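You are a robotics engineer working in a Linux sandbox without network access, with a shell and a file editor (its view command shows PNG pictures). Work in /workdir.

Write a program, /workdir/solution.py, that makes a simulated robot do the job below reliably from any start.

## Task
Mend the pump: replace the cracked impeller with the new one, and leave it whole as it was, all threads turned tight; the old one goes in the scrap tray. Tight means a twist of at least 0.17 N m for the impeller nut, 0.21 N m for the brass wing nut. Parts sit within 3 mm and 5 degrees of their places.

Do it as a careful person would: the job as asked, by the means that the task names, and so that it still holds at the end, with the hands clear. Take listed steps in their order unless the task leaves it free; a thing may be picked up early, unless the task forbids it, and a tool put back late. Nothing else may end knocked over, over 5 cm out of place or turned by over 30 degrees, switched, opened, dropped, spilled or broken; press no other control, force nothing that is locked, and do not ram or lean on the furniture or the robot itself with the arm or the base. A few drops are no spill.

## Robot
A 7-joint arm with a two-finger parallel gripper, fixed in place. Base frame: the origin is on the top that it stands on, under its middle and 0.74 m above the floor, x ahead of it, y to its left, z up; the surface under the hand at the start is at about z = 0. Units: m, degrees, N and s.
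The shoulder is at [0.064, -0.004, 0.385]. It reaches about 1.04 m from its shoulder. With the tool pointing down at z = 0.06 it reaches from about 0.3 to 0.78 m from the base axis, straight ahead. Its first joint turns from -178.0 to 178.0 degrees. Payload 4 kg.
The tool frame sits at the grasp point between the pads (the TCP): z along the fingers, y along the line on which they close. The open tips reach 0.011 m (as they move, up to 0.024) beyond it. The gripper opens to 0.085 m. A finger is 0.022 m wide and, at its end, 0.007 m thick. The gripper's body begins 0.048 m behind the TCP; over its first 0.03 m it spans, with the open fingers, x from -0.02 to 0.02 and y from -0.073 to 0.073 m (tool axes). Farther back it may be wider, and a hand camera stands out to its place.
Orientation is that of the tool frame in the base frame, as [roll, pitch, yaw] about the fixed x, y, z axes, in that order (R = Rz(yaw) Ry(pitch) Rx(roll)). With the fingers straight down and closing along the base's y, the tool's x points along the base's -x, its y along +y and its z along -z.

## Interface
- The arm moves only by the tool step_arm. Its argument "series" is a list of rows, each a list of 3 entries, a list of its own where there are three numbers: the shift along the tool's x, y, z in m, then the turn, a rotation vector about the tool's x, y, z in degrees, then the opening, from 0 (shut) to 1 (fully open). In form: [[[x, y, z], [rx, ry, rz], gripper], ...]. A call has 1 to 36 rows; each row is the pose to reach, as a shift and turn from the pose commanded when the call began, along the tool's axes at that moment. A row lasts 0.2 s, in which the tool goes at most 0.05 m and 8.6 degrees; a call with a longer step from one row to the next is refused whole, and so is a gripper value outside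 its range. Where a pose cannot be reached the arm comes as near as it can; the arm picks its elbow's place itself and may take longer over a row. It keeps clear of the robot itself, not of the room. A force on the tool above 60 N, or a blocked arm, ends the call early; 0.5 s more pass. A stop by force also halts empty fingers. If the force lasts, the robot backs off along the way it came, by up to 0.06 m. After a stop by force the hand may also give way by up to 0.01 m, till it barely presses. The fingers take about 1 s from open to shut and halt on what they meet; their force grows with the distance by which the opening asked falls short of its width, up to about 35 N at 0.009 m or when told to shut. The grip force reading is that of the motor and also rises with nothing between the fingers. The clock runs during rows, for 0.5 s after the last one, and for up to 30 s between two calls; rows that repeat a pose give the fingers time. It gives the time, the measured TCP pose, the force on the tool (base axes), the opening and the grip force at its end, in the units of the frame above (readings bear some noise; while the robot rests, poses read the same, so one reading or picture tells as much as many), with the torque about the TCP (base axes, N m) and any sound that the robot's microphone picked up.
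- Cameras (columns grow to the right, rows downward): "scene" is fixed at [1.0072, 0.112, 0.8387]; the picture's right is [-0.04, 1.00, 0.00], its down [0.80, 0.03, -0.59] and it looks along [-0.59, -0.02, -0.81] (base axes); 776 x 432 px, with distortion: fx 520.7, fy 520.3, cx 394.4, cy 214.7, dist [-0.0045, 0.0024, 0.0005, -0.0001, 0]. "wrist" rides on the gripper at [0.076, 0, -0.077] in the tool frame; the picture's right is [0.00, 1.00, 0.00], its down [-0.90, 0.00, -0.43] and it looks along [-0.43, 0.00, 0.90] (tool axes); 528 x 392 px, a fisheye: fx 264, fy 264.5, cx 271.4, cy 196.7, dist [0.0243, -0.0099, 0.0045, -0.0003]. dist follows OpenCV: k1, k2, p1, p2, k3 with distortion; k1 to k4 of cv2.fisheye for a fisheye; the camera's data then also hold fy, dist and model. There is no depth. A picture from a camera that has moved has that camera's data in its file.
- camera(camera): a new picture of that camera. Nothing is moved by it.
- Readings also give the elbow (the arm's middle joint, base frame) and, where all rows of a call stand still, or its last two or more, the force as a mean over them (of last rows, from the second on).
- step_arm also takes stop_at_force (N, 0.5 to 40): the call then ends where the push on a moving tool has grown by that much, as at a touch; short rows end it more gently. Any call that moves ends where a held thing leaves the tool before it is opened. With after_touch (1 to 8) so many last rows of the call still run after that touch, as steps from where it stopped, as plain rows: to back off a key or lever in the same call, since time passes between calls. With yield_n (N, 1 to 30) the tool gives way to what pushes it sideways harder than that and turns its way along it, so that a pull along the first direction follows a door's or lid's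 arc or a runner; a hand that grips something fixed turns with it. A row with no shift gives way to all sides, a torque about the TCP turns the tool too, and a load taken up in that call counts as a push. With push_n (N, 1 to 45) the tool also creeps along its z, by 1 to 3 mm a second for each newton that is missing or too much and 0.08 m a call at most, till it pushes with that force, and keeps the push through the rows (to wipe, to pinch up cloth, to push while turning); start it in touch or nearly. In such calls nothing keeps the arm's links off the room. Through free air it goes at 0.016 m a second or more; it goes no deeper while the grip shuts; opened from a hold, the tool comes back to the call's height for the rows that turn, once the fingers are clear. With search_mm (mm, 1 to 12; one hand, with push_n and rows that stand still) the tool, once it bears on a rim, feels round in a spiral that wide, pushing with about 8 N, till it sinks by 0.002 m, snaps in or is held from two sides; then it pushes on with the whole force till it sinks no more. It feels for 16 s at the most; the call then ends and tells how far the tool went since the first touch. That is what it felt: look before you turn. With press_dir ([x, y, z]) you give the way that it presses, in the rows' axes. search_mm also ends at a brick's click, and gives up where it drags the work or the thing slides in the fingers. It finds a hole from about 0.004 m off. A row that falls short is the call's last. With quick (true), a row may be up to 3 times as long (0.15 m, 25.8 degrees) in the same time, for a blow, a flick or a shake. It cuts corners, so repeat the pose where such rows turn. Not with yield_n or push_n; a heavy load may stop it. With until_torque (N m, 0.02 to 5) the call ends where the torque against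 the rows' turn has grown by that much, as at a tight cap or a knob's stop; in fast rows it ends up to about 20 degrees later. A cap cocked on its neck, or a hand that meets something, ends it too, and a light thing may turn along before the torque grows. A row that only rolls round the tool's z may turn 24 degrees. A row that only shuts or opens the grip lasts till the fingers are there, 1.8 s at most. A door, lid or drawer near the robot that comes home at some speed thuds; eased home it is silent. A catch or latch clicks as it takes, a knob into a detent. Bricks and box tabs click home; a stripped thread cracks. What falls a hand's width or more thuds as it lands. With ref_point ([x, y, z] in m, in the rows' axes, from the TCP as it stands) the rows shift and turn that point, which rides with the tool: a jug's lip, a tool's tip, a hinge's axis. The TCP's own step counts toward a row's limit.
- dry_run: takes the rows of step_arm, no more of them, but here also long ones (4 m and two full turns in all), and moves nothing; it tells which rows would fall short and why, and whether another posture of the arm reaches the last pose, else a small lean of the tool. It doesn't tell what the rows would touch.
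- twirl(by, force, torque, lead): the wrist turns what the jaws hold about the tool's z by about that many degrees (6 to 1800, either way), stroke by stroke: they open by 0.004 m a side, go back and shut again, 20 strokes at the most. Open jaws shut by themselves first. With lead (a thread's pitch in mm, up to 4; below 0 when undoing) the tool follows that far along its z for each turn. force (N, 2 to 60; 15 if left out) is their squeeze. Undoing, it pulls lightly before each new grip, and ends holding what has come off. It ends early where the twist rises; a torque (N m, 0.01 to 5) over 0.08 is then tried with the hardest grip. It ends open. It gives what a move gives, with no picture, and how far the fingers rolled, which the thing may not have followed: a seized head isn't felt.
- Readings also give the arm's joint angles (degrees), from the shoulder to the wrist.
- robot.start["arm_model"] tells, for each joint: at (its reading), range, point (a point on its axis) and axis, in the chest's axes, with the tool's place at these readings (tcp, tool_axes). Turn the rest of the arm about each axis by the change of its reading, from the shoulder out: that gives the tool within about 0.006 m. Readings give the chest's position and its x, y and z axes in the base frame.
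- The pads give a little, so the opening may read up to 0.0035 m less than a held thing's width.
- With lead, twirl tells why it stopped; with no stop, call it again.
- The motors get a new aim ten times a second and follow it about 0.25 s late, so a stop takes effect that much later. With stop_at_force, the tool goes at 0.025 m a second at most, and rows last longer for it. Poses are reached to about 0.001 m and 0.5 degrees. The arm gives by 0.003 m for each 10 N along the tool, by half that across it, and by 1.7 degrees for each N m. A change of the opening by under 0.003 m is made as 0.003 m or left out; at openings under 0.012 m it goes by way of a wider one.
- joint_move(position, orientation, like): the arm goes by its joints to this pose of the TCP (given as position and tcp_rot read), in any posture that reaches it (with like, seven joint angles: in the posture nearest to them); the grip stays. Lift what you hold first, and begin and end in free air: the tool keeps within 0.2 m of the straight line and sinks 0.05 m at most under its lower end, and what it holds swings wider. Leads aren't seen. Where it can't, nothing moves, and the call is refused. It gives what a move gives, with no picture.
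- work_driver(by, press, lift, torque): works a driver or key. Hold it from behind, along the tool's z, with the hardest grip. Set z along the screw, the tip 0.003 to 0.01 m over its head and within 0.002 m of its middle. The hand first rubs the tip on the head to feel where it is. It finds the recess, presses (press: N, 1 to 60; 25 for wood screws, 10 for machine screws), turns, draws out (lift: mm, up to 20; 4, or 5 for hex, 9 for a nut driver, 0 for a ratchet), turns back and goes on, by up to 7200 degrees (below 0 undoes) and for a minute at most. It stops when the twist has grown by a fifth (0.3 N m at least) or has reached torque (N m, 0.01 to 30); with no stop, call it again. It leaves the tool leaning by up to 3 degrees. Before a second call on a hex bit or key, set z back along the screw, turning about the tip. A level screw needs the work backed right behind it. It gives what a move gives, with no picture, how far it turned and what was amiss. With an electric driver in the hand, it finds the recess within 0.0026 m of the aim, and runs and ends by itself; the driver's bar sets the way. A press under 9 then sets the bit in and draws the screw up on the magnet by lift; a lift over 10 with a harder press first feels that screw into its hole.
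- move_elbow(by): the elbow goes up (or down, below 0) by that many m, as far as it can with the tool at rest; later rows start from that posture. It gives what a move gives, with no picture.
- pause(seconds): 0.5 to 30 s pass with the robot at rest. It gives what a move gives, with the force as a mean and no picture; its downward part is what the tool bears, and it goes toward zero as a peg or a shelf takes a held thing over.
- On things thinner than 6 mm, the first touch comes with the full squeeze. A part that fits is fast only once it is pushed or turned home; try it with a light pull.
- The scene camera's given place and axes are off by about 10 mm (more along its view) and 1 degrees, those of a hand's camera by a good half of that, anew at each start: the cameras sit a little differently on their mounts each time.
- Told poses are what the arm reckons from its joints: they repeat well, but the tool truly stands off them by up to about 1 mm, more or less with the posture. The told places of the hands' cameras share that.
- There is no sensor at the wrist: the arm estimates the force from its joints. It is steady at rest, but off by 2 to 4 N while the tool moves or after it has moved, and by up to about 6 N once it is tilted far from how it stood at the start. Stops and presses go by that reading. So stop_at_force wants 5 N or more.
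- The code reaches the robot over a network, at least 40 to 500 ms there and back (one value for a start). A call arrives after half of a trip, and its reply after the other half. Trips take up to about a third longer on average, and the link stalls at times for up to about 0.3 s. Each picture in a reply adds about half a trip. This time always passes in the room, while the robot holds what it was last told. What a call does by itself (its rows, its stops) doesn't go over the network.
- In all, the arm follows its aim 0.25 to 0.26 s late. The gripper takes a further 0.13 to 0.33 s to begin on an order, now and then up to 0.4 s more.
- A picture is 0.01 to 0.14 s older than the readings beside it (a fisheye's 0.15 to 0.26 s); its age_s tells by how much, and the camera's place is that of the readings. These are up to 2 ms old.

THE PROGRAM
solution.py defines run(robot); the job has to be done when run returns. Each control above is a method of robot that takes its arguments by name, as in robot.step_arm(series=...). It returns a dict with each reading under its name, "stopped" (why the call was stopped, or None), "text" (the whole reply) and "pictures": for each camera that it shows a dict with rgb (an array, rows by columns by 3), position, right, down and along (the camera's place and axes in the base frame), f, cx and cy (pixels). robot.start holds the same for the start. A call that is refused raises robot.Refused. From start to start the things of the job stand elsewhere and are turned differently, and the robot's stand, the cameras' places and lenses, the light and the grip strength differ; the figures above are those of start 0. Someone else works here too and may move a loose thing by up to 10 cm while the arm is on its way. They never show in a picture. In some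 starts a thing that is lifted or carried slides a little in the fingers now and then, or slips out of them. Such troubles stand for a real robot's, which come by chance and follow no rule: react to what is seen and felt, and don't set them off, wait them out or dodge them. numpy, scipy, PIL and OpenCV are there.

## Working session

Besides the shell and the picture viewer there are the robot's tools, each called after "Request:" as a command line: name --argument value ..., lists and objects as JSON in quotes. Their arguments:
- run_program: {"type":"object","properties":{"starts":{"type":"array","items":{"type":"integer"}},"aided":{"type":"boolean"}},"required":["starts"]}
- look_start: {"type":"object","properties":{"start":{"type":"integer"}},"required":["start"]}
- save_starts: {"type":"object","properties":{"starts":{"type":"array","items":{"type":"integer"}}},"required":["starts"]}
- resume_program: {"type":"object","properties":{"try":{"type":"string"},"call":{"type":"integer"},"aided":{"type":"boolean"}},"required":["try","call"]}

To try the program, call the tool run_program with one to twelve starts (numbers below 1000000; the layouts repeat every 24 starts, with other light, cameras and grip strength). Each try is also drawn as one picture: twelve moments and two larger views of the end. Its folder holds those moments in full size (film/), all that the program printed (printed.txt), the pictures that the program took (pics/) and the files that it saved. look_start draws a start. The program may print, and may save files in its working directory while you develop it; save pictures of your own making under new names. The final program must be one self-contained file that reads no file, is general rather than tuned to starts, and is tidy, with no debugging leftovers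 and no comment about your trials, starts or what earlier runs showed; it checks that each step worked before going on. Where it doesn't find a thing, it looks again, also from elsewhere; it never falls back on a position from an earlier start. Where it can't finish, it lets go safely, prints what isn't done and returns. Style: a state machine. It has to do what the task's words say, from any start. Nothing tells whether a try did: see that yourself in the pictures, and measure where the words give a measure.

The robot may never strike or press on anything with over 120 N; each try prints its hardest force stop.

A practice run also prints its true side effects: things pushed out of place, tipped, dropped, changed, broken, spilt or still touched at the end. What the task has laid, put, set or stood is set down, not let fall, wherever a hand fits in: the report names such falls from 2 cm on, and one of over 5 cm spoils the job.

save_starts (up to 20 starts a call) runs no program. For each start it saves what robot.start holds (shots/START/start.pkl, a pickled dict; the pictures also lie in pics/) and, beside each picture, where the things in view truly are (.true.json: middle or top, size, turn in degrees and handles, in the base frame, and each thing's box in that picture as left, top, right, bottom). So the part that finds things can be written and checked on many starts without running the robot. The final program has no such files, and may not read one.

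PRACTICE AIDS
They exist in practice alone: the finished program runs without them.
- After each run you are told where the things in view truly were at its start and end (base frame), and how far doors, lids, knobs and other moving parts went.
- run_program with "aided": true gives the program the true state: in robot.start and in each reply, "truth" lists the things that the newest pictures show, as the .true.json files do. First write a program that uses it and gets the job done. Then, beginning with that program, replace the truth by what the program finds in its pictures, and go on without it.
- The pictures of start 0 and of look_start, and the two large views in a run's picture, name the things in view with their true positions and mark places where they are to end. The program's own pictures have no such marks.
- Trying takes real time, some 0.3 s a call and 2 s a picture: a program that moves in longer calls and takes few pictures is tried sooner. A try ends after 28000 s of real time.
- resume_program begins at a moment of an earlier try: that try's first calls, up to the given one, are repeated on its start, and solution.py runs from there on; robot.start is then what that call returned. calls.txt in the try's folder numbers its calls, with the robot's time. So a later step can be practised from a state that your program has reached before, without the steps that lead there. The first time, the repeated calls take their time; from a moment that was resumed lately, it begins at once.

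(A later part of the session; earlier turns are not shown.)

```bash
cd /workdir && ls dev runs && cat dev/10_head.py dev/20_hand.py dev/dbg.py
```

```text
dev:
10_head.py
20_hand.py
aided.py
base.py
dbg.py
e1.py
e2.py
hand.py
sheet.py

runs:
003_start0
004_start0
005_start0
006_start0
007_start0
008_start0
009_start0
010_start0
011_start0
012_start0
013_start0
014_start0
015_start0
016_start0
017_start0
018_start0
019_start1
020_start16
020_start17
020_start2
020_start3
020_start4
020_start5
020_start8
020_start9
021_start10
021_start12
021_start14
021_start16
021_start17
021_start20
021_start22
021_start4
021_start5
021_start6
021_start8
021_start9
"""Mends the drain pump: strips it, swaps the impeller, builds it up again and tightens it.

Lengths are in metres and angles in degrees, in the robot's base frame. A part's own frame has
its origin in the middle of its foot; the pump's x runs along its studs.
"""
from collections import namedtuple

import cv2
import numpy as np
from scipy import ndimage
from scipy.optimize import least_squares
from scipy.spatial.transform import Rotation

FULL_OPEN = 0.085
SHOULDER_Z = 0.385
WRIST_LENGTH = 0.31
ARM_NEAR, ARM_FAR = 0.25, 0.715     # span from shoulder to wrist that the arm is asked for
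TRAVEL_Z = 0.21


class Trouble(Exception):
    """A step did not go as it should."""


def wrap(angle, period=360.0):
    return (angle + period / 2) % period - period / 2


def unit(heading):
    return np.array([np.cos(np.radians(heading)), np.sin(np.radians(heading))])


def at(xy, z):
    return np.array([xy[0], xy[1], z], float)


# ---------------------------------------------------------------- the arm

Aim = namedtuple("Aim", "place heading rot opening")


class Hand:
    """Moves the tool, fingers down, by place and heading (the direction of the tool's x)."""

    def __init__(self, robot):
        self.robot = robot
        start = robot.start
        self.shoulder = np.array(start["chest position"][:2]) + start["arm_model"]["point"][0][:2]
        self.note(start)
        self.opening = min(self.gap, FULL_OPEN)
        self.resync()

    def note(self, reply):
        self.pos = np.array(reply["position"], float)
        self.rot = Rotation.from_euler("xyz", reply["tcp_rot"], degrees=True).as_matrix()
        self.gap = reply["finger_gap"]
        self.twist = reply["wrist_torque"][2]
        self.joints = reply["joint angles"]
        trace(self, reply)  # DEV
        return reply

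    def resync(self, near=None):
        """Takes the measured pose as the commanded one."""
        near = self.bearing(self.pos) + self.joints[6] if near is None else near
        self.aim, self.aim_rot = self.pos.copy(), self.rot.copy()
        self.heading = near + wrap(np.degrees(np.arctan2(self.rot[1, 0], self.rot[0, 0])) - near)

    def bearing(self, place):
        """The heading at which the wrist is in the middle of its range."""
        d = place[:2] - self.shoulder
        return np.degrees(np.arctan2(d[1], d[0]))

    def reach(self, place):
        return np.linalg.norm(place[:2] - self.shoulder)

    def handy(self, place, heading, period=360.0, about=0.0):
        """The equal of this heading that lies nearest the middle of the wrist's range."""
        middle = self.bearing(place) + about
        return middle + wrap(heading - middle, period)

    def lean(self, place):
        """Degrees by which the fingers must point outward (below 0: inward) to get there."""
        r = self.reach(place)
        far = np.sqrt(ARM_FAR ** 2 - (place[2] + WRIST_LENGTH - SHOULDER_Z) ** 2)
        return np.degrees(np.arcsin(np.clip((r - np.clip(r, ARM_NEAR, far)) / WRIST_LENGTH, -0.7, 0.7)))

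    def attitude(self, place, heading):
        x, down = at(unit(heading), 0), np.array([0.0, 0.0, -1.0])
        tilt = Rotation.from_rotvec(at(unit(self.bearing(place) - 90), 0) * self.lean(place), degrees=True)
        return tilt.as_matrix() @ np.column_stack([x, np.cross(down, x), down])

    def path(self, start, place, heading, step, turn):
        """Poses along the straight line from a pose on, no farther apart than asked."""
        count = int(max(1, np.ceil(np.linalg.norm(place - start.place) / step),
                        np.ceil(abs(heading - start.heading) / turn - 1e-6)))
        while True:
            line = [(start.place + (place - start.place) * s, start.heading + (heading - start.heading) * s)
                    for s in np.arange(1, count + 1) / count]
            poses = [Aim(p, h, self.attitude(p, h), start.opening) for p, h in line]
            widest = max(Rotation.from_matrix(a.rot.T @ b.rot).magnitude() for a, b in zip([start] + poses, poses))
            if np.degrees(widest) < max(turn, 7.5) + 1 or count > 300:
                return poses
            count += 1 + count // 4

    def commanded(self):
        return Aim(self.aim, self.heading, self.aim_rot, self.opening)

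    def follow(self, poses, **guard):
        """Runs through these poses, one a row; False if a guard ended it early."""
        for k in range(0, len(poses), 36):
            part = poses[k:k + 36]
            rows = [[(self.aim_rot.T @ (pose.place - self.aim)).tolist(),
                     Rotation.from_matrix(self.aim_rot.T @ pose.rot).as_rotvec(degrees=True).tolist(),
                     pose.opening / FULL_OPEN] for pose in part]
            reply = self.note(self.robot.step_arm(series=rows, **guard))
            if reply["stopped"] or "out of reach" in reply["text"]:
                self.ended_early(reply, part, guard)
                return False
            self.aim, self.heading, self.aim_rot, self.opening = part[-1]
        return True

    def move(self, place=None, heading=None, step=0.04, turn=7.5, rest=0, free=True, **guard):
        """Goes there in a straight line and stays for `rest` rows; False if a guard ended it early.

        `free` says that nothing holds the tool, so that its measured pose may correct the reckoned one.
        """
        place = self.aim if place is None else np.array(place, float)
        poses = self.path(self.commanded(), place, self.heading if heading is None else heading, step, turn)
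        if not self.follow(poses + poses[-1:] * rest, **guard):
            return False
        if free:
            self.settle()
        return True

    def settle(self):
        self.aim = self.aim + 0.3 * (self.pos - self.aim)
        drift = Rotation.from_matrix(self.aim_rot.T @ self.rot).as_rotvec()
        self.aim_rot = self.aim_rot @ Rotation.from_rotvec(0.3 * drift).as_matrix()

    def strokes(self, turns, pitch, opening, turn=22.6):
        """Turns a nut by these angles (anticlockwise from above), going back by half a turn between them.

        The fingers begin round the nut and end shut on it. A None among the angles only goes back.
        """
        poses = [self.commanded()]
        for k, angle in enumerate(turns):
            if k:
                back = -180 * np.sign(turns[-1])
                poses.append(poses[-1]._replace(opening=opening))
                poses += self.path(poses[-1], poses[-1].place, poses[-1].heading + back, 1, 22.6)
            if angle:
                poses.append(poses[-1]._replace(opening=0.0))
                lead = np.array([0, 0, pitch * angle / 360])
                poses += self.path(poses[-1], poses[-1].place + lead, poses[-1].heading + angle, 1, turn)
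                poses.append(poses[-1])
        self.follow(poses[1:])

    def ended_early(self, reply, poses, guard):
        """Works out the commanded pose after a stop; a stop that no guard asked for is trouble."""
        place, heading = poses[-1][:2]
        start, first = self.aim, self.heading
        self.resync((first + heading) / 2)
        if not (guard and "asked" in (reply["stopped"] or "")):
            raise Trouble("the arm stopped: " + (reply["stopped"] or "out of reach"))
        if abs(heading - first) > 1:
            share = (self.heading - first) / (heading - first)
        else:
            share = (self.pos - start) @ (place - start) / max((place - start) @ (place - start), 1e-10)
        share = np.clip(share, 0, 1)
        self.aim, self.heading = start + share * (place - start), first + share * (heading - first)
        self.aim_rot = self.attitude(self.aim, self.heading)

    def roll(self, degrees, rise=0.0, turn=20.0, **guard):
        """Turns about the vertical, anticlockwise from above, in touch with the work."""
        return self.move(self.aim + [0, 0, rise], self.heading + degrees, turn=turn, free=False, **guard)

    def grip(self, opening):
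        self.opening = opening
        self.note(self.robot.step_arm(series=[[[0, 0, 0], [0, 0, 0], opening / FULL_OPEN]]))
        return self.gap

    def rise(self, z, step=0.02):
        if self.aim[2] < z - 0.001:
            self.move(at(self.aim, z), step=step)

    def travel(self, place, heading, z=TRAVEL_Z):
        """Up, across at a height that clears the pump, and no lower than that."""
        self.rise(z)
        self.move(at(place, z), heading, rest=2)

    def line_up(self, place):
        """Comes to rest at a place in free air, taking out what the arm fell short by."""
        self.move(place, step=0.02, rest=1)
        if np.linalg.norm((place - self.pos)[:2]) > 0.0004:
            self.move(self.aim + 0.7 * at(place - self.pos, 0), rest=1, free=False)

    def feel_down(self, z, force=5.0, step=0.0025):
        """Lowers the tool to z or till it rests on something; True if it does."""
        for _ in range(6):
            before = self.pos[2]
            if self.move(at(self.aim, z), step=step, free=False, stop_at_force=force):
                return False
            if before - self.pos[2] < 0.0008:
                break
        return True

    def comes_free(self):
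        """Pulls lightly on the gripped nut: does it lift? If not, the tool goes back."""
        aim, before = self.aim, self.pos[2]
        self.move(aim + [0, 0, 0.005], step=0.001, free=False, stop_at_force=6.0)
        if self.pos[2] - before > 0.003:
            return True
        self.move(aim, free=False)
        return False

    def tidy_posture(self, place, heading):
        """Goes by the joints to a pose, with the elbow up and the wrist unwound."""
        bearing = self.bearing(place)
        rot = self.attitude(place, heading)
        self.note(self.robot.joint_move(
            position=place.tolist(), orientation=Rotation.from_matrix(rot).as_euler("xyz", degrees=True).tolist(),
            like=[float(bearing), 25.0, 0.0, 100.0, 0.0, 55.0, float(heading - bearing)]))
        self.resync(heading)

    def awkward(self):
        """Has the elbow swung far out, or the wrist flipped over?"""
        off_middle = self.joints[6] - (self.heading - self.bearing(self.pos))
        return abs(self.joints[2]) > 55 or abs(self.joints[4]) > 70 or abs(off_middle) > 60


import pickle as _pk, time as _tm
_N = [0]
def trace(hand, reply):
    known=('time','position','tcp_rot','contact_force','wrist_torque','finger_gap','gripper_force','joint angles','elbow','chest','joints allow','mean force','truth','taken')
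    ex=[l for l in reply['text'].split('\n') if not l.startswith(known) and 'as much as was asked' not in l and 'amount asked' not in l]
    if ex: log('   !!', reply['time'], ' | '.join(ex)[:300])
    with open('trace.txt','a') as f: print(reply['time'],reply['position'],reply['tcp_rot'],reply['contact_force'],reply['wrist_torque'],reply['finger_gap'],reply['gripper_force'],reply['joint angles'],(reply['stopped'] or '')[:60],file=f)
def dump(tag, reply, extra=None):
    _N[0]+=1
    r=dict(reply); r['extra']=extra
    _pk.dump(r,open(f'{_N[0]:03d}_{tag}.pkl','wb'))
def log(*a):
    with open('log.txt','a') as f: print(*[np.round(x,4) if isinstance(x,(np.ndarray,float,np.floating)) else x for x in a],file=f)
```

```bash
cd /workdir && cat dev/aided.py && cat dev/sheet.py
```

```text
NAMES=dict(wing='brass wing nut',housing='pump housing',nut='impeller nut',new='impeller',old='cracked impeller')
GRIP=dict(wing=(0.0345,0.042,0.0037),housing=(0.057,0.072,0.0422),nut=(0.0255,0.05,0.0236),new=(0.040,0.05,0.0218),old=(0.040,0.05,0.0218))
class Job:
    def __init__(s,robot):
        s.r=robot; s.h=Hand(robot); s.T={}; s.see(robot.start); dump('start',robot.start)
    def see(s,o):
        for n in set(t['name'] for t in o['truth']): s.T[n]=[t for t in o['truth'] if t['name']==n]
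    def look(s,tag,cam='wrist'):
        o=s.r.camera(camera=cam); s.see(o); dump(tag,o); return o
    def centre(s,t):
        c=np.array(t['centre'][:2])
        if t['name']=='pump housing': c=c+0.017*unit(t['yaw']+90)
        if t['name']=='pump motor': c=c-0.008*unit(t['yaw']+90)
        return c
    def get(s,kind,near):
        t=min(s.T[NAMES[kind]],key=lambda t:np.linalg.norm(s.centre(t)-near)); return s.centre(t),t['yaw'],t
    def pump(s):
        t=s.T['pump motor'][0]; c=s.centre(t)
        if hasattr(s,'c') and np.linalg.norm(c-s.c)<0.0015: return
        if hasattr(s,'c'): log('PUMP MOVED',c,s.c)
        s.c=c; s.yaw=t['yaw']
    def spot(s,rad):
        obs=[(s.c,0.085),(np.array(s.T['scrap tray inside'][0]['top'][:2]),0.09),(s.centre(s.T['impeller'][0]),0.04)]+s.used
        best=None
        for x in np.arange(-0.3,0.3,0.01):
            for y in np.arange(-0.2,0.0,0.01):
                p=s.c+x*unit(s.yaw)+y*unit(s.yaw+90)
                if not 0.33<s.h.reach(p)<0.66: continue
                if min(np.linalg.norm(p-o)-r for o,r in obs)<rad+0.035: continue
                d=np.linalg.norm(p-s.c)
                if best is None or d<best[0]: best=(d,p)
        s.used.append((best[1],rad)); return best[1]
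    def good_heading(s,p,h,period):
        hs=[s.h.handy(p,h,period)+k*period for k in range(-8,9)]; b=s.h.bearing(p)
        hs=[x for x in hs if abs(x-b)<135]
        def sc(x):
            cam=p+0.085*unit(x); kn=[p+0.05*unit(x+90),p-0.05*unit(x+90)]
            return min(np.linalg.norm(cam-s.c)-0.11,min(np.linalg.norm(k-s.c)-0.1 for k in kn),0.16-(cam-s.c)@unit(s.yaw+90),0.04)-abs(x-b)*0.0001
        return max(hs,key=sc)
    def check(s,kind,tag):
        o=s.look(tag); h=s.h
        ts=[t for t in o['truth'] if t['name']==NAMES[kind]]
        t=min(ts,key=lambda t:np.linalg.norm(np.array(t['centre'])-h.pos)) if ts else None
        if t: log('  ',tag,'gap',h.gap,'rel',np.round((h.rot.T@(at(s.centre(t),t['foot_top_z'][0])-h.pos))*1000,1),'yaw',round(wrap(t['yaw']-h.heading)),'tilt',t['tilt'])
        else: log('  ',tag,'not seen',h.gap)
        if h.gap<GRIP[kind][2]-0.003: raise Trouble('lost '+kind)
    def park(s,kind,p,hd):
        h=s.h; z=GRIP[kind][0]
        h.travel(p,hd); s.check(kind,kind+'_carried'); h.move(at(p,z+0.012),step=0.025); h.feel_down(z-0.004); log('  down',h.pos[2]-z); h.grip(GRIP[kind][1]); h.rise(z+0.04); h.move(rest=1); s.look(kind+'_parked')
    def fetch(s,kind,near,period,off=0):
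        h=s.h; z=GRIP[kind][0]
        h.rise(TRAVEL_Z); h.opening=FULL_OPEN; h.travel(near,h.bearing(near)); s.look(kind+'_wide')
        p,yaw,t=s.get(kind,near)
        if np.linalg.norm(p-near)>0.004: log('MOVED',kind,near,p,t)
        hd=s.good_heading(p,yaw+off,period); h.travel(p,hd); h.move(at(p,z+0.04),rest=2); s.look(kind+'_close')
        p2,yaw2,t=s.get(kind,p)
        if np.linalg.norm(p2-p)>0.004: log('MOVED LATE',kind,p,p2,t); return s.fetch(kind,p2,period,off)
        h.opening=GRIP[kind][1]; h.move(at(p2,z+0.03),rest=2); h.move(at(p2,z),step=0.01); h.grip(0); s.check(kind,kind+'_gripped')
        h.rise(z+0.03,0.01); s.check(kind,kind+'_lifted'); h.rise(TRAVEL_Z)
        return wrap(yaw2-hd)
    def undo(s,kind,p,z,hd,pitch,op):
        h=s.h; b=h.bearing(p)
        h.opening=GRIP[kind][1]; h.travel(p,hd); h.move(at(p,z+0.03),rest=2); s.look(kind+'_on'); h.line_up(at(p,z+0.025)); h.move(at(p,z),step=0.01); turned=0
        h.strokes([b+90-h.heading]+[180]*(12 if b+90-h.heading>100 else 13),pitch,op); n=0
        while not h.comes_free():
            n+=1; log('  not free',h.pos[2],h.gap)
            if n>3: raise Trouble('stuck')
            h.strokes([None,180],pitch,op)
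        log('  undone',h.pos[2]-z,h.joints); h.move(h.aim+[0,0,0.02],step=0.01,rest=1); s.check(kind,kind+'_off')
    def release_test(s,op):
        h=s.h; a=h.twist; g=h.gap; h.grip(op); return a-h.twist,g
    def screw(s,kind,p,z,pitch,op):
        h=s.h; b=h.bearing(p)
        h.travel(p,b+90); h.move(at(p,z+0.03),rest=2); s.check(kind,kind+'_over'); h.line_up(at(p,z+0.012)); h.feel_down(z-0.004); log('  rests',h.pos[2]-z)
        if h.pos[2]-z>0.0018: raise Trouble('not on')
        h.strokes([-180]*2,pitch,op)
        if h.comes_free(): raise Trouble('not engaged')
        T=[]
        if kind=='wing':
            h.strokes([None]+[-180]*9+[-150],pitch,op); turned=2130; t=0
            for k in range(25):
                d=10 if t>0.12 else 20
                if h.heading-d<b-130: h.strokes([None,-d],pitch,op,turn=5)
                else: h.strokes([-d],pitch,op,turn=5)
                turned+=d; t,g=s.release_test(0.012); T.append((turned,round(t,2),g))
                if t>0.35: break
        else:
            h.strokes([None]+[-180]*10+[-90],pitch,op)
            for k in range(8):
                h.strokes([-8],0,op,turn=4); T.append(round(s.release_test(0.03)[0],2))
        log('  tq',T)
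        h.grip(GRIP[kind][1]); h.rise(z+0.03); h.move(rest=1); s.look(kind+'_done')
    def over(s,tag,hd=None):
        h=s.h; h.rise(TRAVEL_Z); h.opening=FULL_OPEN; hd=h.bearing(s.c) if hd is None else hd
        h.travel(s.c,hd)
        if h.awkward(): log('  tidy',h.joints); h.tidy_posture(at(s.c,0.25),hd); h.move(at(s.c,TRAVEL_Z),rest=2)
        s.look(tag); s.pump()
    def run(s):
        h=s.h; s.pump(); s.used=[]; b=h.bearing(s.c); t0=_tm.time()
        if 'impeller nut' in s.T: s.c=s.centre(s.T['impeller nut'][0])
        h.rise(0.36); h.move(at(s.c,0.36)); h.tidy_posture(at(s.c,0.34),b); s.look('scene','scene')
        for hd,z,off in [(0,0.32,0),(-100,0.3,0),(-110,0.19,0),(0,0.19,-0.04),(110,0.19,0),(100,0.3,0)]:
            h.move(at(s.c+off*unit(b+hd),z),b+hd,rest=2); s.look('cal')
        s.pump(); spots={k:s.spot(r) for k,r in [('housing',0.08),(0,0.02),(1,0.02),('nut',0.02)]}
        for i in (0,1):
            log('wing off',i); p=s.c+(2*i-1)*0.062*unit(s.yaw)
            s.undo('wing',p,0.1445,h.handy(p,s.yaw,180,-40),0.001,0.042); s.park('wing',spots[i],s.good_heading(spots[i],0,30)); s.over('pump_closed')
        log('housing off'); hd=h.handy(s.c,s.yaw,180); h.opening=0.072; h.move(at(s.c,0.17),hd,rest=2); s.look('housing_on'); h.move(at(s.c,0.135),step=0.01); h.grip(0); s.check('housing','housing_gripped'); h.rise(0.19,0.008); s.check('housing','housing_off')
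        s.park('housing',spots['housing'],hd); s.over('pump_old_nut')
        log('nut off'); s.undo('nut',s.c,0.1345,b-90,0.00125,0.034); s.park('nut',spots['nut'],s.good_heading(spots['nut'],0,30)); s.over('pump_old')
        log('old off'); h.opening=0.05; h.move(at(s.c,0.155),h.handy(s.c,s.yaw+30,60),rest=2); s.look('old_on'); h.move(at(s.c,0.124),step=0.01); h.grip(0); h.rise(0.17,0.008); s.check('old','old_off')
        t=s.T['scrap tray inside'][0]; p=np.array(t['top'][:2]); h.travel(p-0.1*unit(h.bearing(p)),h.bearing(p)); s.look('tray_wide'); t=s.T['scrap tray inside'][0]
        if np.linalg.norm(p-t['top'][:2])>0.004: log('MOVED tray',p,t)
        p=np.array(t['top'][:2]); h.travel(p,h.bearing(p),0.15); h.move(at(p,0.09),rest=2); s.check('old','tray_close'); h.move(at(p,0.06)); h.feel_down(0.04); log('  down',h.pos[2],h.lean(h.pos)); h.grip(0.045); h.rise(0.1); h.move(rest=1); s.look('old_scrapped'); s.over('pump_bare')
        log('new on'); rel=s.fetch('new',s.centre(s.T['impeller'][0]),60,30); hd=h.handy(s.c,s.yaw-rel,60); h.travel(s.c,hd)
        if h.awkward(): log('  tidy',h.joints); h.tidy_posture(at(s.c,0.25),hd)
        h.move(at(s.c,0.18),rest=2); s.check('new','new_over'); h.line_up(at(s.c,0.162)); h.feel_down(0.12,6); log('  rests',h.pos[2]-0.124); h.grip(0.05); h.rise(0.16); h.move(rest=1); s.look('new_done'); s.over('pump_new')
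        log('nut on'); s.fetch('nut',spots['nut'],15); s.screw('nut',s.c,0.142,0.00125,0.034); s.over('pump_new_nut')
        log('housing on'); rel=s.fetch('housing',spots['housing'],180); hd=h.handy(s.c,s.yaw-rel); h.travel(s.c,hd); h.move(at(s.c,0.2),rest=2); s.check('housing','housing_over'); h.line_up(at(s.c,0.184)); h.feel_down(0.13,7); log('  rests',h.pos[2]-0.135); h.grip(0.072); s.over('pump_closed')
        for i in (0,1):
            log('wing on',i); s.fetch('wing',spots[i],180); s.screw('wing',s.c+(2*i-1)*0.062*unit(s.yaw),0.1505,0.001,0.042); s.over('pump_closed')
        log('real time',_tm.time()-t0)
def run(robot):
    j=Job(robot)
    try: j.run()
    except Trouble as e:
        log('TROUBLE',e); j.h.move(rest=5); j.look('trouble'); j.look('trouble_scene','scene')
        for n in NAMES.values(): log(j.T.get(n))
import sys,pickle,cv2,numpy as np
def sheet(files,out,cols=3,scale=1.0,crop=None,gamma=1.0):
    ims=[]
    for f in files:
        if f.endswith('.pkl'):
            o=pickle.load(open(f,'rb')); im=list(o['pictures'].values())[-1]['rgb'][:,:,::-1].copy()
        else: im=cv2.imread(f)
        if crop: im=im[crop[1]:crop[3],crop[0]:crop[2]]
        im=cv2.resize(im,None,fx=scale,fy=scale,interpolation=cv2.INTER_CUBIC if scale>1 else cv2.INTER_AREA)
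        if gamma!=1: im=(255*(im/255.)**gamma).astype(np.uint8)
        cv2.putText(im,f.split('/')[-1][:-4],(5,18),0,0.6,(0,255,255),1); ims.append(im)
    h=max(i.shape[0] for i in ims); w=max(i.shape[1] for i in ims)
    ims=[cv2.copyMakeBorder(i,0,h-i.shape[0],0,w-i.shape[1],0) for i in ims]
    while len(ims)%cols: ims.append(np.zeros_like(ims[0]))
    cv2.imwrite(out,np.vstack([np.hstack(ims[i:i+cols]) for i in range(0,len(ims),cols)]))
if __name__=='__main__':
    import argparse
    a=argparse.ArgumentParser(); a.add_argument('files',nargs='+'); a.add_argument('-o',default='v/s.png'); a.add_argument('-c',type=int,default=3); a.add_argument('-s',type=float,default=1); a.add_argument('-g',type=float,default=1); a.add_argument('--crop',type=int,nargs=4)
    a=a.parse_args(); sheet(a.files,a.o,a.c,a.s,a.crop,a.g)
```

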